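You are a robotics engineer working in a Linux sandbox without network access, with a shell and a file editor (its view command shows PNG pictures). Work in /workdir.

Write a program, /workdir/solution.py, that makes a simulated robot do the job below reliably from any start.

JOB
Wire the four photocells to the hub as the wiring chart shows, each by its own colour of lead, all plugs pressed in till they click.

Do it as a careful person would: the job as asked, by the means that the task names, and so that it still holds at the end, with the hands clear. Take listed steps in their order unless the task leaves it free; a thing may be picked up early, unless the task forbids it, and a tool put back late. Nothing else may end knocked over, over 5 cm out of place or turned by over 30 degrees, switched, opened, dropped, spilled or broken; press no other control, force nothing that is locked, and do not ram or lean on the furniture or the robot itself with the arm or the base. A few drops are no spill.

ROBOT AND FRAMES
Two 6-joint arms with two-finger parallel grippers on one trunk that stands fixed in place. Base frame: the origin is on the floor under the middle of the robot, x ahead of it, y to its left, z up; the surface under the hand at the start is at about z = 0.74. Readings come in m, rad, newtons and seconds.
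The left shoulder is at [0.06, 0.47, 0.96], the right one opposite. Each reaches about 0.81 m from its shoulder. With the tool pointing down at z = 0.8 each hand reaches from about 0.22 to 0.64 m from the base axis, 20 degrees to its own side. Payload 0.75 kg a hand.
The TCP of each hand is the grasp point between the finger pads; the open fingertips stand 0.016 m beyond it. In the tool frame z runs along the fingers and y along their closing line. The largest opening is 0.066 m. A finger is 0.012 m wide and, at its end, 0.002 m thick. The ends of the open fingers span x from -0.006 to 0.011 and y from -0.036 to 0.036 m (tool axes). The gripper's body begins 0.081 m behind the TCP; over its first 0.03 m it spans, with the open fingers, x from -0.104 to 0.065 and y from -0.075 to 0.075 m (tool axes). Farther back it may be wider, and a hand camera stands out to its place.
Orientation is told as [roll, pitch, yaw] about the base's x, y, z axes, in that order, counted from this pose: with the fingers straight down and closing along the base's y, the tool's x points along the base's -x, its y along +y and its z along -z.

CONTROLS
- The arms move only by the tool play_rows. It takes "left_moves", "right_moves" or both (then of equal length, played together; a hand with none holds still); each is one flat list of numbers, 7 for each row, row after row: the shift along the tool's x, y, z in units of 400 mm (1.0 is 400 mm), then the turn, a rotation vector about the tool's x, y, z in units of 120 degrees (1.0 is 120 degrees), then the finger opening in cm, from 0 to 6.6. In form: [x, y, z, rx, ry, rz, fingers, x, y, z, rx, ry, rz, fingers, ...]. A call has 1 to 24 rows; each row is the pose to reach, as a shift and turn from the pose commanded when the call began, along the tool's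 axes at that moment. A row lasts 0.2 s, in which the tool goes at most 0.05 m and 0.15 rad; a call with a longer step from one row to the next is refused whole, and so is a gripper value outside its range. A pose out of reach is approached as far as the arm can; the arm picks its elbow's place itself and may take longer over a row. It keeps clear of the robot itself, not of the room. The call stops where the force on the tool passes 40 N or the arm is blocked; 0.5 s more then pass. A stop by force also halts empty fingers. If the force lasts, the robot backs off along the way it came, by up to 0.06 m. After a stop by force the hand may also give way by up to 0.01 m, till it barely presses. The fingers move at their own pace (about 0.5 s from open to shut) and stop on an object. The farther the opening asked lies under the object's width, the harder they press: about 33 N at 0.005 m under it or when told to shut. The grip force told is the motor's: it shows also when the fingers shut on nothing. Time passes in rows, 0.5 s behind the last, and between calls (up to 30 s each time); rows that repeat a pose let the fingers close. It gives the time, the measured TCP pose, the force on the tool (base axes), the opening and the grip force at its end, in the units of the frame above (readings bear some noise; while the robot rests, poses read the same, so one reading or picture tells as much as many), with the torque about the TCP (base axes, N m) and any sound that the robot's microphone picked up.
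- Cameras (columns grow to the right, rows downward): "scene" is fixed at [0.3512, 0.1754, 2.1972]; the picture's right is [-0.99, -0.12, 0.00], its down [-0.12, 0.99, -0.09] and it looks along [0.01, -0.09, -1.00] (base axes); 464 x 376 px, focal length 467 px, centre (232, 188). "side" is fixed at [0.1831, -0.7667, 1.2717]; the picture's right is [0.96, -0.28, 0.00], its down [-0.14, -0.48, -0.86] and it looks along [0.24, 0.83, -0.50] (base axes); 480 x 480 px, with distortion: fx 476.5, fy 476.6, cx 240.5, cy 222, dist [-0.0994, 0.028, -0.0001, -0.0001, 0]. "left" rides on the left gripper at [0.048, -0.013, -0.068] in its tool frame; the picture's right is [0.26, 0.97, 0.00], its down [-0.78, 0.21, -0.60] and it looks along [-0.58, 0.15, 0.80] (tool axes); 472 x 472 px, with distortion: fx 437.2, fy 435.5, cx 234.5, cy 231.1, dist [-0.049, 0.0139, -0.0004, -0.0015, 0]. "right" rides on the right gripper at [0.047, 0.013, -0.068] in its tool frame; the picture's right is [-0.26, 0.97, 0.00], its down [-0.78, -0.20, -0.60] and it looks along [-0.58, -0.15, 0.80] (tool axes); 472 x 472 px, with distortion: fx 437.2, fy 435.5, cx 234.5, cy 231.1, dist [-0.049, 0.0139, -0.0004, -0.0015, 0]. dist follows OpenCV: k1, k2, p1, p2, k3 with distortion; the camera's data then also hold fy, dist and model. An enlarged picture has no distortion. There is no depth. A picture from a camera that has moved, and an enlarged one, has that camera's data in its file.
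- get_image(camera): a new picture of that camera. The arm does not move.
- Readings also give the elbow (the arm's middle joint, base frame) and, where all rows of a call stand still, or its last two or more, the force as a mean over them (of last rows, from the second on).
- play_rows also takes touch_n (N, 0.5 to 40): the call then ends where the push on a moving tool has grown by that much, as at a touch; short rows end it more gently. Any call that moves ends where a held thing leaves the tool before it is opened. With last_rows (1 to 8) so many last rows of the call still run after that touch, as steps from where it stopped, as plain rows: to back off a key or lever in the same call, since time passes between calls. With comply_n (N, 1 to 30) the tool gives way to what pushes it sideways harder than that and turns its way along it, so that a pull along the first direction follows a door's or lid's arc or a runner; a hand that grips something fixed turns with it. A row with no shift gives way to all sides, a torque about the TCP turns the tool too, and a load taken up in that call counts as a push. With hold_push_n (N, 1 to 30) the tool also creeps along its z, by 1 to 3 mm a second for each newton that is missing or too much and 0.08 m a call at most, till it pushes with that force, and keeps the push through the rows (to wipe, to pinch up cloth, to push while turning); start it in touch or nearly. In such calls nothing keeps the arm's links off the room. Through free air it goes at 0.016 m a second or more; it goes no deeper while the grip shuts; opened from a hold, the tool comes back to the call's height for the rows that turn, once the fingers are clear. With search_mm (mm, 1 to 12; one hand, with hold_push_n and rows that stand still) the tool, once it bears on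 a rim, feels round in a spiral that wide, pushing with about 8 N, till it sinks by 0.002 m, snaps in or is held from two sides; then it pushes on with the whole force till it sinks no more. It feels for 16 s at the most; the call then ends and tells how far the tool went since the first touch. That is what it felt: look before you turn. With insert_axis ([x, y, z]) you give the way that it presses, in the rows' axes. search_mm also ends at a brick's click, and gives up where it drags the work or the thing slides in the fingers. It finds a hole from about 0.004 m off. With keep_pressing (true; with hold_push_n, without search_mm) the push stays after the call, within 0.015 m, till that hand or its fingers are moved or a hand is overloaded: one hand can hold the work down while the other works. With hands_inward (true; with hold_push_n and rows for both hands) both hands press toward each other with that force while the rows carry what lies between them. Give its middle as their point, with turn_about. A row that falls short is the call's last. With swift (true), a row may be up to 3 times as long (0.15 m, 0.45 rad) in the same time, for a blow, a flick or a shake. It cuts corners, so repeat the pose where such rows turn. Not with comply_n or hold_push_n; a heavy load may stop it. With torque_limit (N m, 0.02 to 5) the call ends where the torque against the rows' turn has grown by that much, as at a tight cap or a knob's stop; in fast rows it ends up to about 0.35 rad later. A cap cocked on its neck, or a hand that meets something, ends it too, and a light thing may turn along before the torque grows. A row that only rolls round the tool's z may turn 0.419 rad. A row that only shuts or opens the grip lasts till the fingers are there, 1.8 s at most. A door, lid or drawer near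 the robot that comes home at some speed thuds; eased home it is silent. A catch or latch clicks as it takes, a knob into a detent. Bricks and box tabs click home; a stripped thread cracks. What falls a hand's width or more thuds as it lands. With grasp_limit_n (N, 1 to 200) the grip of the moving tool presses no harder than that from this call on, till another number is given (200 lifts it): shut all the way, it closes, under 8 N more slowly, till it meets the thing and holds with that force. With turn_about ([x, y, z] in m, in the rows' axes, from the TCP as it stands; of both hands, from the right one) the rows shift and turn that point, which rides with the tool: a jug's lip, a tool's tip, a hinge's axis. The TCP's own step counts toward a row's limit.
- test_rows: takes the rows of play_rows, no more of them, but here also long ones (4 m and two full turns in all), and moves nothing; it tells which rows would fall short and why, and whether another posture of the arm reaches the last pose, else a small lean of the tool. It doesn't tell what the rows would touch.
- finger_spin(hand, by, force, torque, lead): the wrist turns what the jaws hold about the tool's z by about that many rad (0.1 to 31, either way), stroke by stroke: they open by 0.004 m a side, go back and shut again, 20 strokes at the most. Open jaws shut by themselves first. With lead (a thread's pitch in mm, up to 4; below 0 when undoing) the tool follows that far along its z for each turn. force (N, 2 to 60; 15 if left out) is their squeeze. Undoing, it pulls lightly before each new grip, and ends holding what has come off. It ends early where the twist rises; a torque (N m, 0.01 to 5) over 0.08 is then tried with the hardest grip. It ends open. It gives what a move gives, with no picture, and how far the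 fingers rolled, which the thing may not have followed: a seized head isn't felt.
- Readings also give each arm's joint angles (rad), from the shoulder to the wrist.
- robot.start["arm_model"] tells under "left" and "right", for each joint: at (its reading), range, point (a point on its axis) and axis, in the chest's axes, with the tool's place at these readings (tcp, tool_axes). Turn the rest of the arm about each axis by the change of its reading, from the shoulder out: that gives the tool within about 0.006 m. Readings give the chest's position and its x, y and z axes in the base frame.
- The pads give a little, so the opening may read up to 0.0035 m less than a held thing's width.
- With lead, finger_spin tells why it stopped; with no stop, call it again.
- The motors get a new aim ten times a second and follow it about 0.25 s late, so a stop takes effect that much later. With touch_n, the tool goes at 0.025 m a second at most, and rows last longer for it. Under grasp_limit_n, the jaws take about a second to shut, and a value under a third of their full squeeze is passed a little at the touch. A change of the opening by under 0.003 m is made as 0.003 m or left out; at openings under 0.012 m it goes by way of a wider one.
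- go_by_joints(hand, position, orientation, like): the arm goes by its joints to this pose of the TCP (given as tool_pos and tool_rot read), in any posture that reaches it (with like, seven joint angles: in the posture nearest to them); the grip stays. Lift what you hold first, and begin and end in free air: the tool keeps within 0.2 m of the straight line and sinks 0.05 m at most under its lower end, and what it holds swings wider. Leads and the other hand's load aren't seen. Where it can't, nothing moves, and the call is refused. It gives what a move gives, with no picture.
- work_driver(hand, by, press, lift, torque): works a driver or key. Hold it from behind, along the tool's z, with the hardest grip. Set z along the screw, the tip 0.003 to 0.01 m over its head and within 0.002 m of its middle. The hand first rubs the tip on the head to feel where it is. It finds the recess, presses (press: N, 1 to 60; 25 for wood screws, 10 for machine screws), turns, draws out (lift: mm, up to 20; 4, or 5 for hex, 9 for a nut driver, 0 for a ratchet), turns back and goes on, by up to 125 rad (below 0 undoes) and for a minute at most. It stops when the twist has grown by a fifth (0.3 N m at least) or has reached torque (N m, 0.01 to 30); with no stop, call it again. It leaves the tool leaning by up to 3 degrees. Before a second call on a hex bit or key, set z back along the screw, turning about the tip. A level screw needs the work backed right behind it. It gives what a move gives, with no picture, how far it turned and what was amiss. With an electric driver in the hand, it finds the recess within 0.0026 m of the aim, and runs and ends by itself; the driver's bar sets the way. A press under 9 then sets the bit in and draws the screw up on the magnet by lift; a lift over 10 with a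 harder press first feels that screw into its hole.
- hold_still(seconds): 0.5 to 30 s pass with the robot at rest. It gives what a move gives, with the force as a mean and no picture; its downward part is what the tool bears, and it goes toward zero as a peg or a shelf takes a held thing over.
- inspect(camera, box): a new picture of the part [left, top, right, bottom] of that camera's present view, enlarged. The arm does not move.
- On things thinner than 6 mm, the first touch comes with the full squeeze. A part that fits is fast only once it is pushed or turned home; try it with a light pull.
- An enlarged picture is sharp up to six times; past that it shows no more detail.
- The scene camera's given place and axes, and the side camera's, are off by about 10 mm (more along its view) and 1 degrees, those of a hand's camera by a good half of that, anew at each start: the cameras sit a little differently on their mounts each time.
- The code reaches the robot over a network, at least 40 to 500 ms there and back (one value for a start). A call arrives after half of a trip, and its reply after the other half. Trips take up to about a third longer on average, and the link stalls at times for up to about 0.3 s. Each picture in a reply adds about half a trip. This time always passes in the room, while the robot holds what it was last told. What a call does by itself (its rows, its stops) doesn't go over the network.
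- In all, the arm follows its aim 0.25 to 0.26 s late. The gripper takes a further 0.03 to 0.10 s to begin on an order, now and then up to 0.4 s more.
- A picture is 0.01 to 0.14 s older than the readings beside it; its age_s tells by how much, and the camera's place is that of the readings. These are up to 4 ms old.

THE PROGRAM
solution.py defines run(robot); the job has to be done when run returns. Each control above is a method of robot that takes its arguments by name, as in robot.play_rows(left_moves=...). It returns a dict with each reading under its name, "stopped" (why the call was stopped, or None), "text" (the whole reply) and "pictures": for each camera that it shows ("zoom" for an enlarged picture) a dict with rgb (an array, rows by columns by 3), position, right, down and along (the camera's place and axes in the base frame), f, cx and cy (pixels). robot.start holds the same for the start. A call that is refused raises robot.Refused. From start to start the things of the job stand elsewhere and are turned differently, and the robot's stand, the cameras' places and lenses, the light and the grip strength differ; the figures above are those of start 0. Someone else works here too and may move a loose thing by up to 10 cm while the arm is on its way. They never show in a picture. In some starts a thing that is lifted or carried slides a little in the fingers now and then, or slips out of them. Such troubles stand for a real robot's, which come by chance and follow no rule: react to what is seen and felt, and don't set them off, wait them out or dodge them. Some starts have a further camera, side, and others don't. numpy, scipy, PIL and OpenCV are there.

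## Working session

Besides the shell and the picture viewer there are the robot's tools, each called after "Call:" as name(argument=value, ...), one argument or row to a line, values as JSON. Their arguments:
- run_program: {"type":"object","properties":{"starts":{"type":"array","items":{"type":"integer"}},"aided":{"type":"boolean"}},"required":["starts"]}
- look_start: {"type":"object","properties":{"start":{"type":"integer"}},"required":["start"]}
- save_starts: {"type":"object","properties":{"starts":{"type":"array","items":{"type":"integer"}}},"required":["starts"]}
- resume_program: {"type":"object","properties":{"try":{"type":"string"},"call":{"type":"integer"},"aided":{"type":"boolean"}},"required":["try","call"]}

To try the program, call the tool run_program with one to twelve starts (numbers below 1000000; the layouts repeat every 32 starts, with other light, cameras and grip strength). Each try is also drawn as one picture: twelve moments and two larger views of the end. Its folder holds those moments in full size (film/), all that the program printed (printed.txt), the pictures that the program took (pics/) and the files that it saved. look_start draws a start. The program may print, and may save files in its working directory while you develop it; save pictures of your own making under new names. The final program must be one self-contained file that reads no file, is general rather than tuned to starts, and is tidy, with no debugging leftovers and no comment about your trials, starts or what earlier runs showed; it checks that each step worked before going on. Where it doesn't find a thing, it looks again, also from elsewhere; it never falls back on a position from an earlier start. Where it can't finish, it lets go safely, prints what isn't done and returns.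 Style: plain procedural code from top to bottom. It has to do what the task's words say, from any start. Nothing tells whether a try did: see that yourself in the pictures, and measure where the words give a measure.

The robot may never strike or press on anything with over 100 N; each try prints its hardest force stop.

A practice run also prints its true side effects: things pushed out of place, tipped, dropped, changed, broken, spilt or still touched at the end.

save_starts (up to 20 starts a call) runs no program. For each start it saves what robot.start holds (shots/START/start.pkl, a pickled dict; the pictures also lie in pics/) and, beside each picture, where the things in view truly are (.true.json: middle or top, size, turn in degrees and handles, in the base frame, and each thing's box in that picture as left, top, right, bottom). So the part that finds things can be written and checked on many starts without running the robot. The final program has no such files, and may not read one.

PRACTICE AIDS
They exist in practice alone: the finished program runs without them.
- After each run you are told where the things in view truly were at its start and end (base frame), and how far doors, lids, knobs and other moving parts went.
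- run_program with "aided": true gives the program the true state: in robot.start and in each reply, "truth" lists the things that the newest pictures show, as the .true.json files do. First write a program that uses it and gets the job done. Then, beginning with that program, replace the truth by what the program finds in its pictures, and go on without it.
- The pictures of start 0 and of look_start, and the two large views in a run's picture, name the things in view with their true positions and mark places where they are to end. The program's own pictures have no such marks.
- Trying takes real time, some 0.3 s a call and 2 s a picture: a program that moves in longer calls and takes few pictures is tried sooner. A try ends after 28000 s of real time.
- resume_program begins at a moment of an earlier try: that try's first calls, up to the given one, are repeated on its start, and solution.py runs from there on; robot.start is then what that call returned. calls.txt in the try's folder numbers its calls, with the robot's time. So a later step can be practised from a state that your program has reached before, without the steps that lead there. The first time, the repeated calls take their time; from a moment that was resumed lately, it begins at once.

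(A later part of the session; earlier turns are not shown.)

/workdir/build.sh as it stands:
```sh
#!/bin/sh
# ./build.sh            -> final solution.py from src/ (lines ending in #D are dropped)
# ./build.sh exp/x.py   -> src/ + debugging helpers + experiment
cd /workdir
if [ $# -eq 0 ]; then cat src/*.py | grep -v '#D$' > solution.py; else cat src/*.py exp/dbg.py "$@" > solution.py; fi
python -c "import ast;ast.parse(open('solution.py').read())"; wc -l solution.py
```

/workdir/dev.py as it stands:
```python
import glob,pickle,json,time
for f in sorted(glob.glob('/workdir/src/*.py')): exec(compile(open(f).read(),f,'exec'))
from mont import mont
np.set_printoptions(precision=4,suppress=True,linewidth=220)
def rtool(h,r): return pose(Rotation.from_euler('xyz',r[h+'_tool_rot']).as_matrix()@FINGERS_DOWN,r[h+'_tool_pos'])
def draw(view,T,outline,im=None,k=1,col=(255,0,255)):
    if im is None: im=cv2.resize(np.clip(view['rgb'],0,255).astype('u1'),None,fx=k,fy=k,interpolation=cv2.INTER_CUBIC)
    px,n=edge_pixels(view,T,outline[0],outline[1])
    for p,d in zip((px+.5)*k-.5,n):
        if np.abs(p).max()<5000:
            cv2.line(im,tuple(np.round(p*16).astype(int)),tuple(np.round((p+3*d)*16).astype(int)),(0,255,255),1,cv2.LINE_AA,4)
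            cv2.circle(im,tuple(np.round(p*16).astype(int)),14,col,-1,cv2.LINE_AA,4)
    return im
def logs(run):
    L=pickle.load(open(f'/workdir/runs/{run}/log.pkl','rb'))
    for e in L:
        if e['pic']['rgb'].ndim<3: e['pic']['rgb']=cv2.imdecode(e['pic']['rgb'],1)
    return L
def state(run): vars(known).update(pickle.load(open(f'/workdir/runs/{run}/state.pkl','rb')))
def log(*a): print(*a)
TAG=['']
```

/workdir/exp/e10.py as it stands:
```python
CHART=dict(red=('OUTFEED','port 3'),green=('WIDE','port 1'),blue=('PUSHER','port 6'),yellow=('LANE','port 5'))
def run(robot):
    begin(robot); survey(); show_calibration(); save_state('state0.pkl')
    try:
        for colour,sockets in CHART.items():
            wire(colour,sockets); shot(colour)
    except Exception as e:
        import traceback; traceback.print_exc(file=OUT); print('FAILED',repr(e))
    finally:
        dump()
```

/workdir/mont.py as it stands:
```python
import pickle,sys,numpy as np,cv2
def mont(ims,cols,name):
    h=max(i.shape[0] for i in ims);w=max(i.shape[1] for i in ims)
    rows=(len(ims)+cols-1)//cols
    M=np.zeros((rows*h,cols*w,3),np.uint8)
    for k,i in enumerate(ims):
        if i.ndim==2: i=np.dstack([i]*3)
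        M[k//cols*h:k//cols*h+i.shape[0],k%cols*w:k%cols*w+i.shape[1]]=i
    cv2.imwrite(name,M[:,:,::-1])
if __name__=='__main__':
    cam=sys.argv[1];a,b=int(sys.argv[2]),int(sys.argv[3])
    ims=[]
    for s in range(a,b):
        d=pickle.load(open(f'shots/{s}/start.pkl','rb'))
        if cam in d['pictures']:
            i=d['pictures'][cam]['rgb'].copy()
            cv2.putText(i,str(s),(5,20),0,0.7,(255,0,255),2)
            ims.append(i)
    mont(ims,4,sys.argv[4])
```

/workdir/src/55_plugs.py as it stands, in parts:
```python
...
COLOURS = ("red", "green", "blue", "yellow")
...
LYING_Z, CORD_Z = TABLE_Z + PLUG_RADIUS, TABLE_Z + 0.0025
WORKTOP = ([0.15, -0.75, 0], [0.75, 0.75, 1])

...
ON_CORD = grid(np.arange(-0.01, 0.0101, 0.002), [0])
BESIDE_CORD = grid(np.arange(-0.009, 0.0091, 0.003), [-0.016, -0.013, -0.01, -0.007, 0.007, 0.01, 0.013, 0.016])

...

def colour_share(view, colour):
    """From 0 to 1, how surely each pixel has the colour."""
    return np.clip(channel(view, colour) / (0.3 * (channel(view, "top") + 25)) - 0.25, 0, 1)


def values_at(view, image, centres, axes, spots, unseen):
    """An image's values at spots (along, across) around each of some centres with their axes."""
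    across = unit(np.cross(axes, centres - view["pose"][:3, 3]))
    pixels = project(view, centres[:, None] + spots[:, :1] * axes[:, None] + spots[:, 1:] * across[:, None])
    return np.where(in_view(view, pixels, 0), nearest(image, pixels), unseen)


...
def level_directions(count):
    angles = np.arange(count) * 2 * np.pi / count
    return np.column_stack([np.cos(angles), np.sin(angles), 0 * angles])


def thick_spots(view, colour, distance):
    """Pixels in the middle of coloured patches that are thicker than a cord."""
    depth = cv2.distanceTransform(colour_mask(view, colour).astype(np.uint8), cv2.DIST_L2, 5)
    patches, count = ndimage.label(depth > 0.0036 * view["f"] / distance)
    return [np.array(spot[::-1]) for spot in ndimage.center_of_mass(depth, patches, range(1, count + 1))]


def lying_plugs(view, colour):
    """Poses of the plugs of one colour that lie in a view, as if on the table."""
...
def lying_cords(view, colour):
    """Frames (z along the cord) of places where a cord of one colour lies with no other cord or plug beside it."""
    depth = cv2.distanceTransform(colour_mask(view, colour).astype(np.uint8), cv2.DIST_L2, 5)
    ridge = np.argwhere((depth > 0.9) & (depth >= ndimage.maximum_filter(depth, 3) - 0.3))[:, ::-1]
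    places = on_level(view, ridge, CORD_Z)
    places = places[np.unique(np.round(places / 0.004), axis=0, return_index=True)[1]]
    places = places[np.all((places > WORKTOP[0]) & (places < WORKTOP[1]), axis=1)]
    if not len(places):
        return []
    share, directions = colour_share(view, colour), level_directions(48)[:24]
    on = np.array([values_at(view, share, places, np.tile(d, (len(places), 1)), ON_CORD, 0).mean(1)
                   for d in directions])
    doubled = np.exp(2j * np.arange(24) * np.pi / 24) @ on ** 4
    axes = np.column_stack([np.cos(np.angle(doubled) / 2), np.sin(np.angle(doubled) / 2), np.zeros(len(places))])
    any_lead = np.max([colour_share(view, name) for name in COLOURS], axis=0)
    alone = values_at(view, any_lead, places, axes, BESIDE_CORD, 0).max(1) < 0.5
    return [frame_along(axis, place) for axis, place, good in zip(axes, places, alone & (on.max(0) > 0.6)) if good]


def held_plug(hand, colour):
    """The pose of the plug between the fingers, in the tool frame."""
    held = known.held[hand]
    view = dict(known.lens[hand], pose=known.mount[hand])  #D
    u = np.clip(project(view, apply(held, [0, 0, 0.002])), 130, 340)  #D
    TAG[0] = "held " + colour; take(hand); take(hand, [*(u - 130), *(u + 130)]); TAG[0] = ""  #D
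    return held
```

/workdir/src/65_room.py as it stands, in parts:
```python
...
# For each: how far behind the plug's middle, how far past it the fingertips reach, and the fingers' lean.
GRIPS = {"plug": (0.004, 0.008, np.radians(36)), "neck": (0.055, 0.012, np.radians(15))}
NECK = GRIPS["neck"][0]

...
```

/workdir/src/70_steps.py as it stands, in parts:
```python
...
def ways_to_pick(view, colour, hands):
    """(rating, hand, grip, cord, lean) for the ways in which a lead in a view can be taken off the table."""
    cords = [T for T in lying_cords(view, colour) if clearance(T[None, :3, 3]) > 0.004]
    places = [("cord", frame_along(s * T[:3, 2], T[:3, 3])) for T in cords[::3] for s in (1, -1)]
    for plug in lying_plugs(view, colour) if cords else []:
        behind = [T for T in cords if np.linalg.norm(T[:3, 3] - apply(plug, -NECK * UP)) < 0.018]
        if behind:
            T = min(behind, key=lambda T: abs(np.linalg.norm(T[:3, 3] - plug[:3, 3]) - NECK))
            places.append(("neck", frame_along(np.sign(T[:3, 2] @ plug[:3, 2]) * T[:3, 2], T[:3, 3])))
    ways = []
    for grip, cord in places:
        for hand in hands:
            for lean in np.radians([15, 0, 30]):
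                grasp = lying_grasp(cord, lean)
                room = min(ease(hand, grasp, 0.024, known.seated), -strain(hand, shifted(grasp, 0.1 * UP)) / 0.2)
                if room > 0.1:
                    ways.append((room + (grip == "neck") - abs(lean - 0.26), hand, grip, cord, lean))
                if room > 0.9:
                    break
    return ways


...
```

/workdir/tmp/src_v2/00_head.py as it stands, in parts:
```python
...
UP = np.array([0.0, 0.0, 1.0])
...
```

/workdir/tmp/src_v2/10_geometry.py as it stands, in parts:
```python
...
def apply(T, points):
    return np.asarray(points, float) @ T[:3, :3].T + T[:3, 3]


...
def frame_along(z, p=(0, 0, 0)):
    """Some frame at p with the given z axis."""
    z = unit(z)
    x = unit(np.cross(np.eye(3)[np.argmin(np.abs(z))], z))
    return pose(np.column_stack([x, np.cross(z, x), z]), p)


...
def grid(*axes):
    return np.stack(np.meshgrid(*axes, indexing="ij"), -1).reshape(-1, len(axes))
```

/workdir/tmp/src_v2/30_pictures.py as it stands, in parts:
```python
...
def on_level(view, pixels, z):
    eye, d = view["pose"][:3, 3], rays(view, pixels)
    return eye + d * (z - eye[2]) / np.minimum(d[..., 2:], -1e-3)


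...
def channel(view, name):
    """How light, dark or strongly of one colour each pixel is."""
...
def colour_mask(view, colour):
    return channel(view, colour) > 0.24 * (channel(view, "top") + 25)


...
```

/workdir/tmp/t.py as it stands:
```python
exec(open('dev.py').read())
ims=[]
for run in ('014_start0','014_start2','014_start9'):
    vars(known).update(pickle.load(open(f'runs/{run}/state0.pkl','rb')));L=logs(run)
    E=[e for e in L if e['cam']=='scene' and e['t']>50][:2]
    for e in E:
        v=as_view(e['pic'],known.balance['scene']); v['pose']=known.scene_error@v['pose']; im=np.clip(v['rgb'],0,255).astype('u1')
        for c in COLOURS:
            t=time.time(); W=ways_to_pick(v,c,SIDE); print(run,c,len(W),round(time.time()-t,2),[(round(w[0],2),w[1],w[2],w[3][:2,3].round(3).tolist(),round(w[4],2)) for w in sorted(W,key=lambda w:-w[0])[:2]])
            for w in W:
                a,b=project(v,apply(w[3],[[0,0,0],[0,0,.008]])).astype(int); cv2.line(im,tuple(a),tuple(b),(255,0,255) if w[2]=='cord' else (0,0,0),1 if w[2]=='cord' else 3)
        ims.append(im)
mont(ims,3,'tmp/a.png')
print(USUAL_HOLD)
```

View /workdir/tmp/a.png

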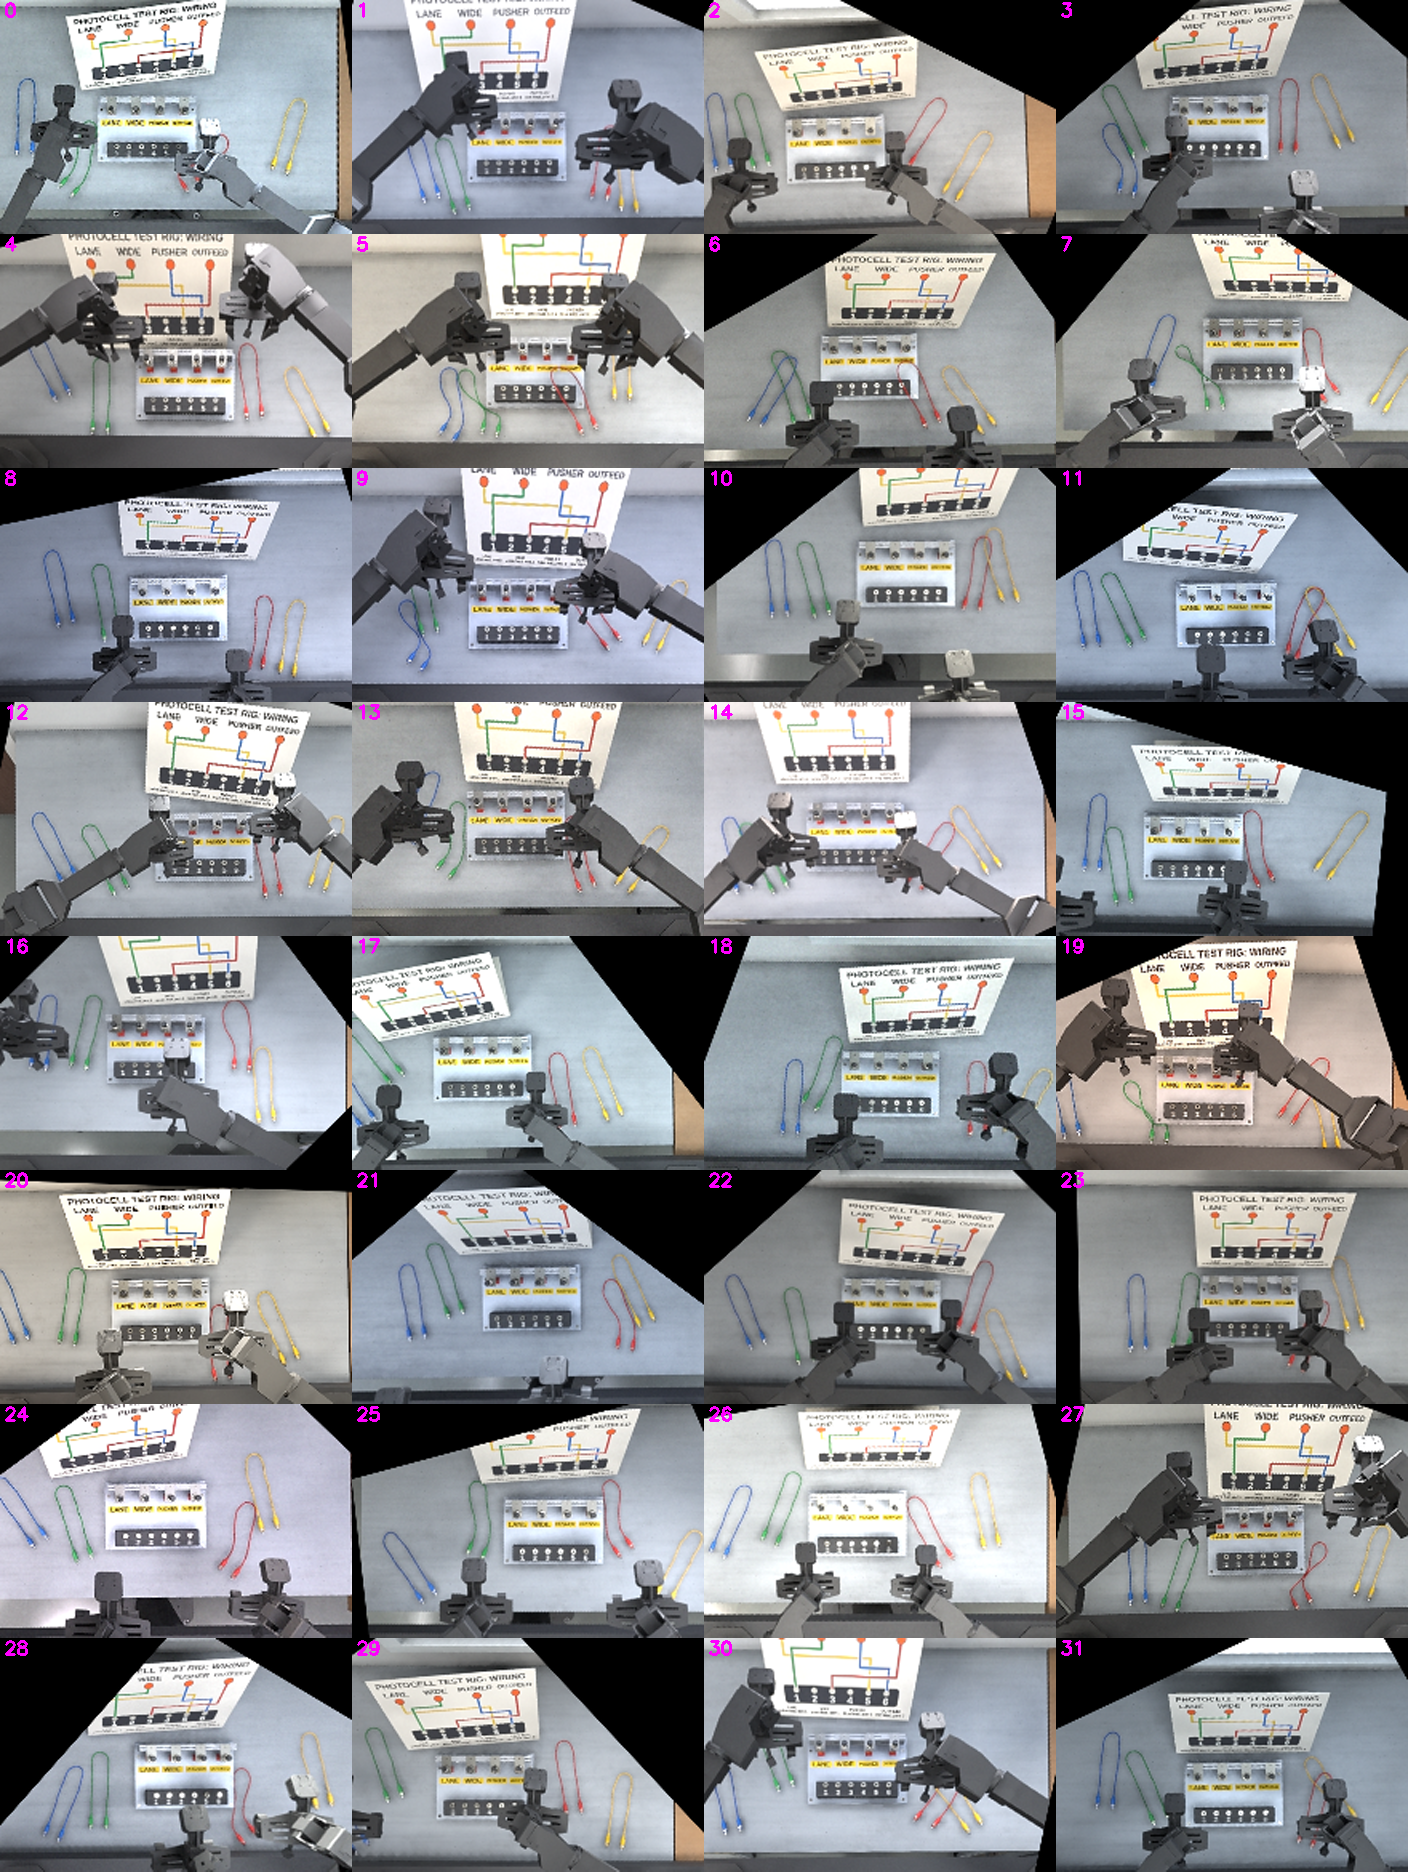

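```bash
cd /workdir && echo "import os
if os.path.exists('/workdir/tmp/a.png'): os.remove('/workdir/tmp/a.png')" >> dev.py && sed -i "s/e\['t'\]>50/e.get('t',0)>50/" tmp/t.py && python tmp/t.py
```

```text
014_start0 red 0 0.05 []
014_start0 green 58 0.31 [(np.float64(2.0), 'left', 'neck', [0.314, 0.271], np.float64(0.26)), (np.float64(2.0), 'left', 'neck', [0.341, 0.311], np.float64(0.26))]
014_start0 blue 81 0.19 [(np.float64(2.0), 'left', 'neck', [0.45, 0.441], np.float64(0.26)), (np.float64(2.0), 'left', 'neck', [0.453, 0.49], np.float64(0.26))]
014_start0 yellow 0 0.16 []
014_start0 red 64 0.2 [(np.float64(2.0), 'right', 'neck', [0.369, -0.131], np.float64(0.26)), (np.float64(1.06), 'right', 'neck', [0.338, -0.045], np.float64(0.0))]
014_start0 green 0 0.0 []
014_start0 blue 0 0.0 []
014_start0 yellow 119 0.21 [(np.float64(2.0), 'right', 'neck', [0.393, -0.379], np.float64(0.26)), (np.float64(2.0), 'right', 'neck', [0.41, -0.332], np.float64(0.26))]
014_start2 red 0 0.0 []
014_start2 green 17 0.08 [(np.float64(1.0), 'left', 'cord', [0.378, 0.389], np.float64(0.26)), (np.float64(1.0), 'left', 'cord', [0.399, 0.393], np.float64(0.26))]
014_start2 blue 68 0.18 [(np.float64(2.0), 'left', 'neck', [0.438, 0.512], np.float64(0.26)), (np.float64(2.0), 'left', 'neck', [0.443, 0.463], np.float64(0.26))]
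014_start2 yellow 0 0.12 []
014_start2 red 152 0.25 [(np.float64(2.0), 'right', 'neck', [0.411, -0.143], np.float64(0.26)), (np.float64(1.69), 'right', 'neck', [0.437, -0.102], np.float64(0.26))]
014_start2 green 0 0.0 []
014_start2 blue 0 0.01 []
014_start2 yellow 95 0.21 [(np.float64(2.0), 'right', 'neck', [0.294, -0.283], np.float64(0.26)), (np.float64(2.0), 'right', 'neck', [0.319, -0.241], np.float64(0.26))]
014_start9 red 0 0.01 []
014_start9 green 9 0.07 [(np.float64(1.0), 'left', 'cord', [0.385, 0.29], np.float64(0.26)), (np.float64(1.0), 'left', 'cord', [0.402, 0.295], np.float64(0.26))]
014_start9 blue 58 0.17 [(np.float64(2.0), 'left', 'neck', [0.321, 0.321], np.float64(0.26)), (np.float64(2.0), 'left', 'neck', [0.301, 0.31], np.float64(0.26))]
014_start9 yellow 0 0.01 []
014_start9 red 58 0.3 [(np.float64(2.0), 'right', 'neck', [0.398, -0.244], np.float64(0.26)), (np.float64(2.0), 'right', 'neck', [0.369, -0.205], np.float64(0.26))]
014_start9 green 0 0.0 []
014_start9 blue 0 0.01 []
014_start9 yellow 91 0.23 [(np.float64(2.0), 'right', 'neck', [0.39, -0.392], np.float64(0.26)), (np.float64(2.0), 'right', 'neck', [0.37, -0.436], np.float64(0.26))]
[[ 0.     -0.5878  0.809   0.0059]
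 [ 1.      0.      0.      0.    ]
 [ 0.      0.809   0.5878  0.0119]
 [ 0.      0.      0.      1.    ]]
```

View /workdir/tmp/a.png

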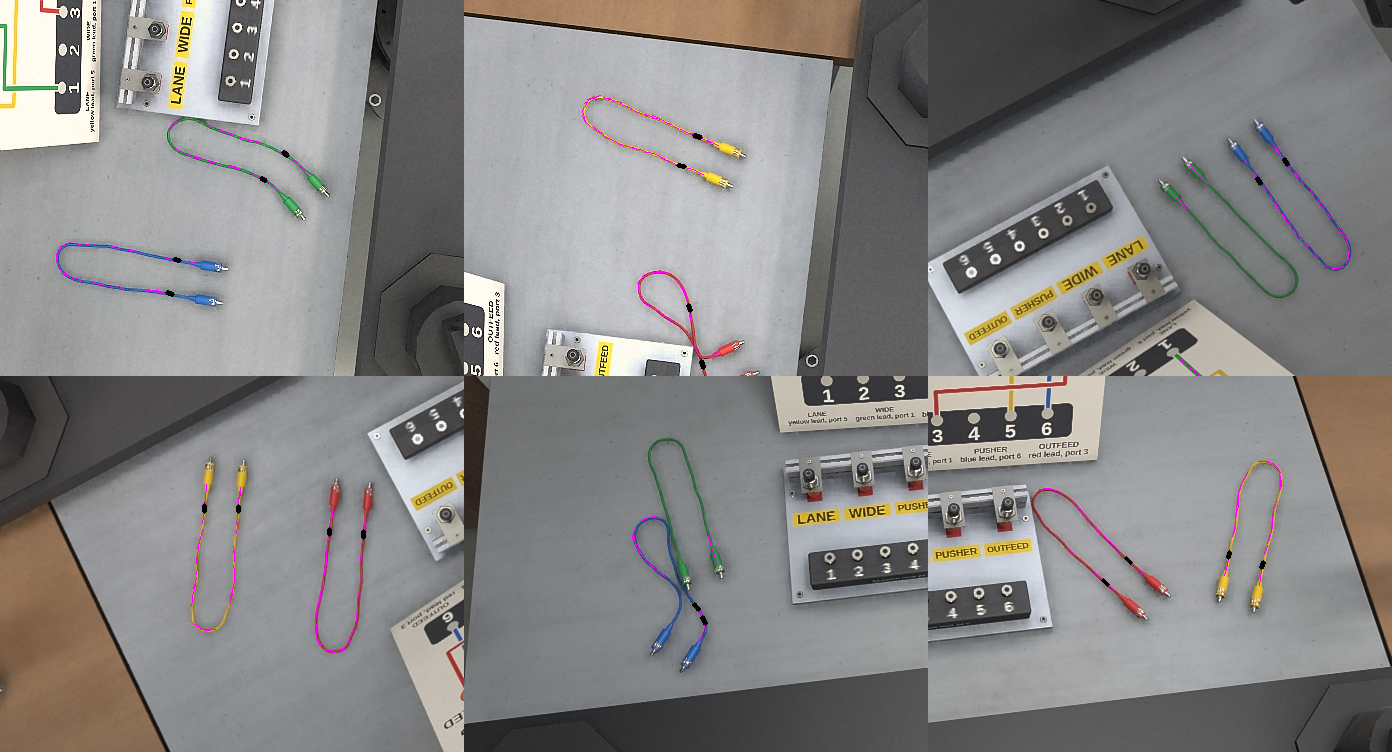

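```bash
cd /workdir && cat > sub.py <<'E'
def sub(f,a,b):
    s=open(f).read(); assert s.count(a)==1,(f,a,s.count(a)); open(f,'w').write(s.replace(a,b))
def between(f,a,b,new):
    s=open(f).read(); i=s.index(a); j=s.index(b,i) if b else len(s); open(f,'w').write(s[:i]+new+s[j:])
E
python - <<'E'
from sub import *
f='src/55_plugs.py'
sub(f,'''def colour_share(view, colour):
    """From 0 to 1, how surely each pixel has the colour."""
    return np.clip(channel(view, colour) / (0.3 * (channel(view, "top") + 25)) - 0.25, 0, 1)''','''def colour_share(view, colour, strong=0.3):
    """From 0 to 1, how surely each pixel has the colour."""
    return np.clip(channel(view, colour) / (strong * (channel(view, "top") + 25)) - 0.25, 0, 1)''')
sub(f,'''    depth = cv2.distanceTransform(colour_mask(view, colour).astype(np.uint8), cv2.DIST_L2, 5)
    ridge = np.argwhere((depth > 0.9) & (depth >= ndimage.maximum_filter(depth, 3) - 0.3))[:, ::-1]
    places = on_level(view, ridge, CORD_Z)
''','''    share = colour_share(view, colour, FAINT)
    depth = cv2.GaussianBlur(cv2.distanceTransform((share > 0.6).astype(np.uint8), cv2.DIST_L2, 5), (0, 0), 1)
    ridge = np.argwhere((depth > 0.4) & (depth >= ndimage.maximum_filter(depth, 3) - 0.15))[:, ::-1]
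    places = on_level(view, ridge, CORD_Z)
''')
sub(f,'''    share, directions = colour_share(view, colour), level_directions(48)[:24]
''','''    directions = level_directions(48)[:24]
''')
sub(f,'''[colour_share(view, name) for name in COLOURS]''','''[colour_share(view, name, FAINT if name != colour else 0.2) for name in COLOURS]''')
sub(f,'''[-0.016, -0.013, -0.01, -0.007, 0.007, 0.01, 0.013, 0.016])''','''np.outer([1, -1], [0.006, 0.009, 0.012, 0.015]).ravel())
FAINT = 0.14  # a thin cord shows less colour than a plug''')
sub(f,'''def held_plug(''','''def neck_of(view, colour, plug, cords):
    """Of these places on a cord, the one that lies a neck's length behind a plug (z toward it), or None."""
    share, boot = colour_share(view, colour, FAINT), apply(plug, -0.026 * UP)
    for T in sorted(cords, key=lambda T: np.linalg.norm(T[:3, 3] - apply(plug, -NECK * UP))):
        if np.linalg.norm(T[:3, 3] - apply(plug, -NECK * UP)) < 0.018:
            between = values_at(view, share, np.linspace(boot, T[:3, 3], 12), np.tile(plug[:3, 2], (12, 1)),
                                grid([0], [-0.002, 0, 0.002]), 0)
            if between.max(1).min() > 0.3:
                return frame_along(np.sign(T[:3, 2] @ plug[:3, 2]) * T[:3, 2], T[:3, 3])
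    return None


def held_plug(''')
sub(f,'''WORKTOP =''','''NECK = 0.055  # how far behind a plug's middle its cord is held
WORKTOP =''')
sub('src/65_room.py','''(0.055, 0.012, np.radians(15))}
NECK = GRIPS["neck"][0]''','''(NECK, 0.012, np.radians(15))}''')
between('src/70_steps.py','    for plug in lying_plugs(view, colour) if cords','    ways = []','''    necks = [neck_of(view, colour, plug, cords) for plug in lying_plugs(view, colour)] if cords else []
    places += [("neck", T) for T in necks if T is not None]
''')
E
python tmp/t.py | grep -v ' 0 0' | sed 's/np.float64//g'; ./build.sh exp/e10.py
```

```text
014_start0 green 89 0.35 [((2.0), 'left', 'neck', [0.309, 0.274], (0.26)), ((2.0), 'left', 'neck', [0.341, 0.31], (0.26))]
014_start0 blue 62 0.16 [((2.0), 'left', 'neck', [0.451, 0.443], (0.26)), ((2.0), 'left', 'neck', [0.453, 0.49], (0.26))]
014_start0 red 63 0.21 [((2.0), 'right', 'neck', [0.369, -0.129], (0.26)), ((1.0), 'right', 'cord', [0.369, -0.125], (0.26))]
014_start0 yellow 127 0.22 [((2.0), 'right', 'neck', [0.391, -0.378], (0.26)), ((2.0), 'right', 'neck', [0.405, -0.331], (0.26))]
014_start2 green 136 0.21 [((2.0), 'left', 'neck', [0.434, 0.402], (0.26)), ((2.0), 'left', 'neck', [0.446, 0.354], (0.26))]
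014_start2 blue 68 0.19 [((2.0), 'left', 'neck', [0.438, 0.512], (0.26)), ((2.0), 'left', 'neck', [0.438, 0.464], (0.26))]
014_start2 red 164 0.26 [((2.0), 'right', 'neck', [0.41, -0.142], (0.26)), ((1.7), 'right', 'neck', [0.436, -0.102], (0.26))]
014_start2 yellow 140 0.26 [((2.0), 'right', 'neck', [0.295, -0.284], (0.26)), ((2.0), 'right', 'neck', [0.319, -0.241], (0.26))]
014_start9 green 136 0.19 [((2.0), 'left', 'neck', [0.435, 0.302], (0.26)), ((1.0), 'left', 'cord', [0.404, 0.295], (0.26))]
014_start9 blue 51 0.16 [((2.0), 'left', 'neck', [0.317, 0.343], (0.26)), ((2.0), 'left', 'neck', [0.294, 0.307], (0.26))]
014_start9 red 62 0.3 [((2.0), 'right', 'neck', [0.398, -0.244], (0.26)), ((2.0), 'right', 'neck', [0.369, -0.205], (0.26))]
014_start9 yellow 118 0.26 [((2.0), 'right', 'neck', [0.39, -0.392], (0.26)), ((2.0), 'right', 'neck', [0.371, -0.436], (0.26))]
[[ 0.     -0.5878  0.809   0.0059]
 [ 1.      0.      0.      0.    ]
 [ 0.      0.809   0.5878  0.0119]
 [ 0.      0.      0.      1.    ]]
1269 solution.py
```

Call:
run_program(
  starts=[0,2,3,5],
  aided=true,
)

```text
start 0: the program ran to its end; ended at 146 s after 86 calls; force stops 0; side effects: red cell lead is still touched; picture: runs/020_start0/film.png
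truly, at the start (base frame, m): yellow lead middle [0.463, -0.377, 0.743]; yellow plug middle [0.349, -0.318, 0.746], turned -106.0 degrees; yellow plug middle [0.335, -0.365, 0.746], turned -106.0 degrees; green lead middle [0.386, 0.276, 0.743]; green plug middle [0.289, 0.343, 0.746], turned -130.0 degrees; green plug middle [0.258, 0.306, 0.746], turned -130.0 degrees; blue lead middle [0.521, 0.461, 0.743]; blue plug middle [0.396, 0.489, 0.746], turned -92.0 degrees; blue plug middle [0.394, 0.441, 0.746], turned -92.0 degrees; red lead middle [0.373, -0.105, 0.743]; red plug middle [0.277, -0.038, 0.746], turned -58.0 degrees; red plug middle [0.303, -0.078, 0.746], turned -58.0 degrees; wiring chart middle [0.701, 0.09, 0.873], turned -83.0 degrees
truly, at the end (base frame, m): yellow lead middle [0.463, -0.377, 0.743]; yellow plug middle [0.349, -0.318, 0.746], turned -106.0 degrees; yellow plug middle [0.335, -0.365, 0.746], turned -106.0 degrees; green lead middle [0.386, 0.276, 0.743]; green plug middle [0.289, 0.343, 0.746], turned -130.0 degrees; green plug middle [0.258, 0.306, 0.746], turned -130.0 degrees; blue lead middle [0.521, 0.461, 0.743]; blue plug middle [0.396, 0.489, 0.746], turned -92.0 degrees; blue plug middle [0.394, 0.441, 0.746], turned -92.0 degrees; red lead middle [0.274, -0.015, 1.205]; red plug middle [0.276, -0.021, 1.024], turned -57.0 degrees; red plug middle [0.311, -0.033, 1.207], turned -46.0 degrees
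FAILED Trouble('the hanging red plug is out of sight')

start 2: the program ran to its end; ended at 164 s after 140 calls; force stops 0; side effects: red cell lead a is still touched; red cell lead is still touched; picture: runs/020_start2/film.png
truly, at the start (base frame, m): yellow lead middle [0.364, -0.3, 0.743]; yellow plug middle [0.271, -0.211, 0.746], turned -123.0 degrees; yellow plug middle [0.245, -0.251, 0.746], turned -123.0 degrees; green lead middle [0.496, 0.397, 0.743]; green plug middle [0.368, 0.389, 0.746], turned -76.0 degrees; green plug middle [0.38, 0.343, 0.746], turned -76.0 degrees; blue lead middle [0.497, 0.497, 0.743]; blue plug middle [0.37, 0.507, 0.746], turned -83.0 degrees; blue plug middle [0.375, 0.459, 0.746], turned -83.0 degrees; red lead middle [0.476, -0.158, 0.743]; red plug middle [0.387, -0.067, 0.746], turned -125.0 degrees; red plug middle [0.359, -0.106, 0.746], turned -125.0 degrees; wiring chart middle [0.642, 0.092, 0.873], turned -86.0 degrees
truly, at the end (base frame, m): yellow lead middle [0.364, -0.3, 0.743]; yellow plug middle [0.271, -0.211, 0.746], turned -123.0 degrees; yellow plug middle [0.245, -0.251, 0.746], turned -123.0 degrees; green lead middle [0.496, 0.397, 0.743]; green plug middle [0.368, 0.389, 0.746], turned -76.0 degrees; green plug middle [0.38, 0.343, 0.746], turned -76.0 degrees; blue lead middle [0.497, 0.497, 0.743]; blue plug middle [0.37, 0.507, 0.746], turned -83.0 degrees; blue plug middle [0.375, 0.459, 0.746], turned -83.0 degrees; red lead middle [0.497, -0.083, 0.981]; red plug middle [0.462, 0.024, 0.867], turned -94.0 degrees; red plug middle [0.411, -0.156, 0.981], turned -155.0 degrees; wiring chart middle [0.642, 0.092, 0.873], turned -86.0 degrees
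FAILED Trouble('the red plug did not click into OUTFEED')

start 3: the program ran to its end; ended at 219 s after 192 calls; force stops 0; side effects: red cell lead a is still touched; picture: runs/020_start3/film.png
truly, at the start (base frame, m): yellow lead middle [0.533, -0.315, 0.743]; yellow plug middle [0.407, -0.341, 0.746], turned -67.0 degrees; yellow plug middle [0.426, -0.385, 0.746], turned -67.0 degrees; green lead middle [0.508, 0.339, 0.743]; green plug middle [0.384, 0.307, 0.746], turned -64.0 degrees; green plug middle [0.405, 0.263, 0.746], turned -64.0 degrees; blue lead middle [0.387, 0.342, 0.743]; blue plug middle [0.275, 0.344, 0.746], turned -103.0 degrees; blue plug middle [0.264, 0.297, 0.746], turned -103.0 degrees; red lead middle [0.517, -0.192, 0.743]; red plug middle [0.393, -0.162, 0.746], turned -93.0 degrees; red plug middle [0.39, -0.21, 0.746], turned -93.0 degrees; wiring chart middle [0.697, 0.067, 0.873], turned -85.0 degrees
truly, at the end (base frame, m): yellow lead middle [0.533, -0.315, 0.743]; yellow plug middle [0.407, -0.341, 0.746], turned -67.0 degrees; yellow plug middle [0.426, -0.385, 0.746], turned -67.0 degrees; green lead middle [0.508, 0.339, 0.743]; green plug middle [0.384, 0.307, 0.746], turned -64.0 degrees; green plug middle [0.405, 0.263, 0.746], turned -64.0 degrees; blue lead middle [0.387, 0.342, 0.743]; blue plug middle [0.275, 0.344, 0.746], turned -103.0 degrees; blue plug middle [0.264, 0.297, 0.746], turned -103.0 degrees; red lead middle [0.502, 0.015, 0.856]; red plug middle [0.406, 0.052, 0.828], turned 11.0 degrees; red plug middle [0.512, -0.081, 0.838], turned -122.0 degrees; wiring chart middle [0.697, 0.067, 0.873], turned -85.0 degrees
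FAILED Trouble('the red plug did not click into port 3')

start 5: the program ran to its end; ended at 110 s after 72 calls; force stops 0; side effects: none; picture: runs/020_start5/film.png
truly, at the start (base frame, m): yellow lead middle [0.474, -0.29, 0.743]; yellow plug middle [0.347, -0.269, 0.746], turned -89.0 degrees; yellow plug middle [0.348, -0.317, 0.746], turned -89.0 degrees; green lead middle [0.34, 0.164, 0.743]; green plug middle [0.241, 0.142, 0.746], turned -101.0 degrees; green plug middle [0.232, 0.095, 0.746], turned -101.0 degrees; blue lead middle [0.338, 0.239, 0.743]; blue plug middle [0.234, 0.27, 0.746], turned -123.0 degrees; blue plug middle [0.208, 0.23, 0.746], turned -123.0 degrees; red lead middle [0.352, -0.127, 0.761]; red plug middle [0.237, -0.161, 0.746], turned -67.0 degrees; red plug middle [0.256, -0.205, 0.746], turned -67.0 degrees; wiring chart middle [0.679, -0.093, 0.873], turned -90.0 degrees
truly, at the end (base frame, m): yellow lead middle [0.474, -0.29, 0.743]; yellow plug middle [0.347, -0.269, 0.746], turned -89.0 degrees; yellow plug middle [0.348, -0.317, 0.746], turned -89.0 degrees; green lead middle [0.34, 0.164, 0.743]; green plug middle [0.241, 0.142, 0.746], turned -101.0 degrees; green plug middle [0.232, 0.095, 0.746], turned -101.0 degrees; blue lead middle [0.338, 0.239, 0.743]; blue plug middle [0.234, 0.27, 0.746], turned -123.0 degrees; blue plug middle [0.208, 0.23, 0.746], turned -123.0 degrees; red lead middle [0.353, -0.13, 0.759]; red plug middle [0.236, -0.161, 0.747], turned -67.0 degrees; red plug middle [0.252, -0.193, 0.747], turned -73.0 degrees
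FAILED Trouble('no red plug hangs in view')
```

```bash
cd /workdir
for s in 0 2 3 5; do echo "== $s"; tail -n +4 runs/020_start$s/trace.txt | grep -v '^ \|Traceback' | sed 's/np.float64//g' | cut -c1-150; done
```

```text
== 0
82 hands {'left': (0.7553549865139285), 'right': (0.6975446091001983)}
82 STEP red left None None ['OUTFEED', 'port 3']
82 pick right neck [ 0.3716 -0.1266  0.7425] [-0.334   0.9426 -0.    ] 0.262 1.998
94 pick right cord [ 0.37   -0.126   0.7425] [-0.3204  0.9473 -0.    ] 0.262
102 pick error [0.0011 0.0015 0.0023] [-3.9, -4.0, 2.5]
103 pick error [0.0007 0.0017 0.0007] [-2.9, -4.5, 6.9]
104 grip right cord 0.003 32.7
106 grip right cord 0.003 33.1
106 STEP red left None cord ['OUTFEED', 'port 3']
124 grip right cord 0.003 32.5
124 hanging [ 0.3411 -0.0397  1.0228] [-0.5739 -0.3483 -0.7412] 0.9263067 0.955
129 TROUBLE the hanging red plug is out of sight
129 STEP red left None cord ['OUTFEED', 'port 3']
137 grip right cord 0.003 33.1
137 hanging [ 0.2948 -0.0097  1.0247] [ 0.2261 -0.6483 -0.727 ] 1.0 0.977
141 hanging [ 0.2854 -0.0129  1.025 ] [-0.305  -0.2129 -0.9283] 1.0 0.705
145 hanging [ 0.2798 -0.0157  1.0225] [-0.1137 -0.346  -0.9313] 1.0 0.432
145 TROUBLE the hanging red plug is out of sight
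<run_path>.Trouble: the hanging red plug is out of sight
== 2
66 hands {'left': 1, 'right': (0.5320731343118209)}
66 STEP red left None None ['OUTFEED', 'port 3']
66 pick right neck [ 0.4071 -0.1389  0.7425] [-0.8063  0.5914 -0.    ] 0.262 1.998
74 pick right neck [ 0.4062 -0.1391  0.7425] [-0.8014  0.5981 -0.    ] 0.262
78 pick error [-0.0007  0.0022  0.0007] [2.2, 0.4, 5.7]
79 pick error [-0.0008  0.0021  0.0007] [-3.7, -1.1, 6.4]
80 grip right neck 0.002 29.2
82 grip right neck 0.002 28.6
82 STEP red left None neck ['OUTFEED', 'port 3']
97 grip right neck 0.002 28.7
97 hanging [ 0.3313 -0.0342  0.925 ] [-0.0066 -0.0594 -0.9982] 0.999985 1.0
99 hanging [ 0.3175 -0.0168  0.9253] [ 0.0738 -0.0551 -0.9958] 1.0 0.983
100 hanging [ 0.3147 -0.014   0.9255] [ 0.0746 -0.046  -0.9962] 1.0 0.996
101 hanging [ 0.3137 -0.0129  0.9254] [ 0.0571 -0.0446 -0.9974] 1.0 0.966
105 grip left plug 0.012 28.9
106 STEP red left plug neck ['OUTFEED', 'port 3']
106 plug in left OUTFEED -10.0 1 [ 0.0062 -0.      0.0115] [ 0.8086 -0.      0.5883]
111 grip left plug 0.012 29.2
116 tip error [-0.0004 -0.0008  0.0038]
117 tip error [ 0.0007 -0.0011  0.0058] [-2.1, 4.1, 1.1]
119 tip error [ 0.0006 -0.0012  0.0026] [0.5, -1.2, 5.2]
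120   press 3.0 [ 0.6 -1.2  2.6] [-2.2, 2.8, 8.6] None
122   press 5.5 [ 0.7 -1.2  2.6] [-0.4, -0.8, 12.4] None
123   press 8.0 [ 0.9 -1.2  2.6] [-2.0, -0.4, 15.7] None
124   press 10.5 [ 1.  -1.2  2.6] [-1.1, 3.9, 16.8] None
125   press 13.0 [ 1.  -1.1  2.8] [-1.1, 2.8, 19.3] None
126   press 15.5 [ 1.  -1.2  2.8] [-1.6, 4.0, 23.0] None
128   press 18.0 [ 1.2 -1.2  2.2] [0.5, -1.9, 23.3] None
129   press 20.5 [ 1.3 -0.8  0.2] [1.5, 1.1, 26.4] None
130   press 23.0 [ 0.6 -1.1 -2.1] [2.2, -2.2, 27.8] None
138 TROUBLE the red plug did not click into OUTFEED
138 STEP red left plug neck ['OUTFEED', 'port 3']
138 plug in left OUTFEED -10.0 1 [ 0.0062 -0.      0.0115] [ 0.8086 -0.      0.5883]
141 grip left plug 0.012 29.3
143 tip error [ 0.0002 -0.0005  0.0042]
145 tip error [0.0007 0.0002 0.0015] [0.6, -0.9, 3.4]
146 tip error [-0.0005  0.0003 -0.002 ] [-2.2, 2.4, 1.1]
147   press 3.0 [-0.8  0.9 -3. ] [-3.5, 5.2, 7.0] None
148   press 5.5 [-0.7  0.8 -3. ] [-4.9, 5.9, 11.0] None
150   press 8.0 [-0.6  0.8 -3. ] [-3.8, 5.8, 12.8] None
151   press 10.5 [-0.   0.6 -2.9] [-1.9, 0.7, 15.1] None
152   press 13.0 [-0.   0.6 -2.8] [-3.4, 2.7, 18.9] None
153   press 15.5 [ 0.6  0.5 -3. ] [-1.6, 1.6, 20.2] None
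155   press 18.0 [ 0.9  0.7 -3.1] [-2.5, 3.3, 22.7] None
156   press 20.5 [ 1.5  0.9 -3.7] [-0.6, 3.3, 25.1] None
157   press 23.0 [ 1.3  1.1 -5.1] [0.5, 1.2, 26.1] None
164 TROUBLE the red plug did not click into OUTFEED
<run_path>.Trouble: the red plug did not click into OUTFEED
== 3
61 hands {'left': (0.47260002091622183), 'right': (0.9568667148422623)}
61 STEP red right None None ['OUTFEED', 'port 3']
61 pick right neck [ 0.4468 -0.2135  0.7425] [-0.9982  0.0607 -0.    ] 0.262 1.976
67 pick right neck [ 0.4463 -0.2132  0.7425] [-0.9973  0.0733 -0.    ] 0.262
70 pick error [0.002  0.0019 0.001 ] [1.1, 0.1, 1.9]
71 pick error [ 0.0007  0.0011 -0.0011] [5.6, 2.4, 5.4]
72 grip right neck 0.002 33.5
74 grip right neck 0.002 33.2
74 STEP red right neck None ['OUTFEED', 'port 3']
88 grip right neck 0.002 33.0
88 hanging [ 0.318  -0.0337  0.9311] [ 0.0299 -0.1034 -0.9942] 1.0 1.0
90 hanging [ 0.3075 -0.0128  0.9296] [ 0.0709 -0.0728 -0.9948] 1.0 0.933
92 hanging [ 0.3017 -0.0075  0.9291] [-0.0876  0.0353 -0.9955] 1.0 0.75
93 hanging [ 0.3012 -0.006   0.9302] [ 0.0658 -0.0417 -0.997 ] 1.0 0.93
98 grip left neck 0.001 32.3
99 STEP red right neck neck ['OUTFEED', 'port 3']
102 STEP red right None neck ['OUTFEED', 'port 3']
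113 grip left neck 0.001 33.4
113 hanging [0.3089 0.0125 0.963 ] [ 0.2888  0.4168 -0.8619] 1.0 1.0
115 hanging [0.3017 0.019  0.9612] [ 0.3282  0.4402 -0.8358] 0.99375 1.0
116 hanging [0.3015 0.0198 0.9607] [ 0.3347  0.4393 -0.8337] 1.0 0.999
118 grip right plug 0.011 32.7
120 STEP red right plug neck ['OUTFEED', 'port 3']
120 plug in right OUTFEED 5.0 1 [ 0.0066 -0.      0.0105] [ 0.8116 -0.      0.5842]
125 grip right plug 0.011 32.7
126 tip error [-0.0006  0.0001  0.0046]
128 tip error [-0.0004  0.0004  0.0024] [0.6, 1.8, 1.4]
129 tip error [ 0.0004 -0.0003  0.0003] [0.5, 2.6, 3.6]
130   press 3.0 [ 0.  -0.4 -0.9] [-0.3, -2.6, 5.6] None
131   press 5.5 [-0.  -0.4 -1.6] [-0.1, -2.9, 9.8] None
132   press 8.0 [ 0.3 -0.2 -3.2] [-1.3, -0.5, 11.4] None
134   press 10.5 [ 0.2 -0.2 -3.7] [1.4, 1.4, 12.8] None
135   press 13.0 [ 0.4 -0.3 -3.8] [0.5, 0.2, 17.9] None
136   press 15.5 [ 0.3 -0.3 -4.3] [0.3, 0.9, 20.2] None
137   press 18.0 [ 0.3 -0.3 -5. ] [-0.3, -0.9, 21.1] None
138   press 20.5 [-0.8 -0.4 -9.1] [2.4, -0.2, 21.0] snap
144 STEP red right None neck ['port 3']
151 grip left neck 0.001 33.2
151 hanging [ 0.336  -0.0009  0.9777] [-0.0704  0.1532 -0.9857] 1.0 0.932
153 hanging [ 0.3351 -0.0019  0.9781] [-0.029   0.1758 -0.984 ] 0.9693525 0.827
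154 hanging [ 0.3347 -0.0019  0.9775] [-0.0277  0.1754 -0.9841] 1.0 0.841
156 grip right plug 0.012 33.0
165 STEP red right plug None ['port 3']
165 plug in right port 3 20.0 0.953 [0.0059 0.     0.0117] [0.8127 0.     0.5827]
169 grip right plug 0.012 33.4
171 tip error [-0.0003  0.      0.0047]
172 tip error [-0.0006 -0.0024 -0.0009] [-3.0, -8.9, 3.6]
173 tip error [-0.0007  0.0004 -0.0017] [-5.8, -10.8, 6.0]
174   press 3.0 [-1.   0.1 -4.3] [-4.5, -9.7, 8.2] None
176   press 5.5 [-0.7  0.1 -5. ] [-4.6, -7.4, 10.0] None
177   press 8.0 [-0.7  0.2 -5.1] [-5.0, -7.2, 11.5] None
178   press 10.5 [-0.7  0.3 -5.5] [-3.4, -2.6, 14.2] None
179   press 13.0 [-0.9  0.1 -5.7] [-2.6, -5.8, 15.6] None
180   press 15.5 [-0.8  0.3 -6.2] [-4.3, -6.1, 20.6] None
182   press 18.0 [-0.7  0.2 -6.3] [-3.1, -6.6, 21.7] None
183   press 20.5 [-0.7  0.3 -6.3] [-1.6, -2.0, 23.6] None
184   press 23.0 [-1.1  0.2 -7.2] [-3.7, -8.8, 26.6] None
191 TROUBLE the red plug did not click into port 3
191 STEP red right plug None ['port 3']
191 plug in right port 3 20.0 0.953 [0.0059 0.     0.0117] [0.8127 0.     0.5827]
195 grip right plug 0.012 32.7
199 tip error [0.0003 0.0004 0.0035]
200 tip error [ 0.001  -0.001   0.0042] [-2.3, -6.5, 1.1]
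202 tip error [ 0.0009 -0.0003 -0.0017] [-3.9, -9.1, 3.6]
203   press 3.0 [ 1.1  0.8 -1.8] [-4.4, -9.7, 8.6] None
204   press 5.5 [ 1.2  1.2 -1.9] [-2.2, -3.0, 8.7] None
206   press 8.0 [ 1.3  1.4 -2. ] [-2.8, -7.5, 12.2] None
207   press 10.5 [ 1.5  1.7 -2. ] [-1.9, -4.8, 14.5] None
208   press 13.0 [ 1.6  1.9 -2.1] [-1.9, -0.6, 17.5] None
209   press 15.5 [ 1.6  1.9 -2.1] [-2.4, -6.0, 20.1] None
210   press 18.0 [ 1.6  1.9 -2.1] [0.1, -1.2, 21.8] None
212   press 20.5 [ 2.3  2.2 -2.5] [-0.2, -0.1, 25.1] None
213   press 23.0 [ 2.1  2.  -2.5] [-2.4, -9.5, 28.3] None
219 TROUBLE the red plug did not click into port 3
<run_path>.Trouble: the red plug did not click into port 3
== 5
74 hands {'left': (0.395601628979309), 'right': 1}
74 STEP red right None None ['OUTFEED', 'port 3']
74 pick right neck [ 0.3064 -0.1862  0.7425] [-0.9491 -0.3151 -0.    ] 0.262 1.105
83 pick right neck [ 0.3068 -0.186   0.7425] [-0.9528 -0.3035 -0.    ] 0.262
89 pick error [0.0003 0.0002 0.0079] [-0.5, -3.9, 19.8]
90 pick error [0.0004 0.0004 0.0078] [-7.6, -13.1, 34.2]
92 grip right neck 0.003 32.3
94 TROUBLE stopped in row 4 (right hand): the held thing left the tool; the commanded pose is now the measured one
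94 STEP red right neck None ['OUTFEED', 'port 3']
109 grip right neck 0.0 25.4
109 TROUBLE no red plug hangs in view
<run_path>.Trouble: no red plug hangs in view
```

```bash
cd /workdir && cat > lg.py <<'E'
# lg.py COLS RUN [index | tag-substring ...] [RUN ...]   (a RUN contains '_start'); S=0.7 scales
import sys
exec(open('dev.py').read())
ims=[];A=sys.argv[2:]
for k,a in enumerate(A):
    if '_start' in a:
        L=logs(a);name=a[4:]
        if k==len(A)-1: print(' '.join(f"{i}:{e['cam'][0]}{'/'+e['tag'] if e['tag'] else ''}@{e.get('t',0):.0f}" for i,e in enumerate(L) if i>20))
        continue
    for i in ([int(a)%len(L)] if a.lstrip('-').isdigit() else [i for i,e in enumerate(L) if a in e['cam']+':'+e['tag']]):
        s=float(os.environ.get('S',0.7)); im=cv2.resize(np.clip(L[i]['pic']['rgb']*float(os.environ.get('G',1.2)),0,255).astype('u1'),None,fx=s,fy=s,interpolation=cv2.INTER_AREA)
        cv2.putText(im,f"{name} {i} {L[i]['tag']} {L[i].get('t',0):.0f}",(4,im.shape[0]-6),0,.45,(255,0,255),1);ims.append(im)
if ims: mont(ims,int(sys.argv[1]),'tmp/a.png')
E
python lg.py 4 020_start2 look 020_start3 look 020_start5 -3 -2
```

```text
(no output)
```

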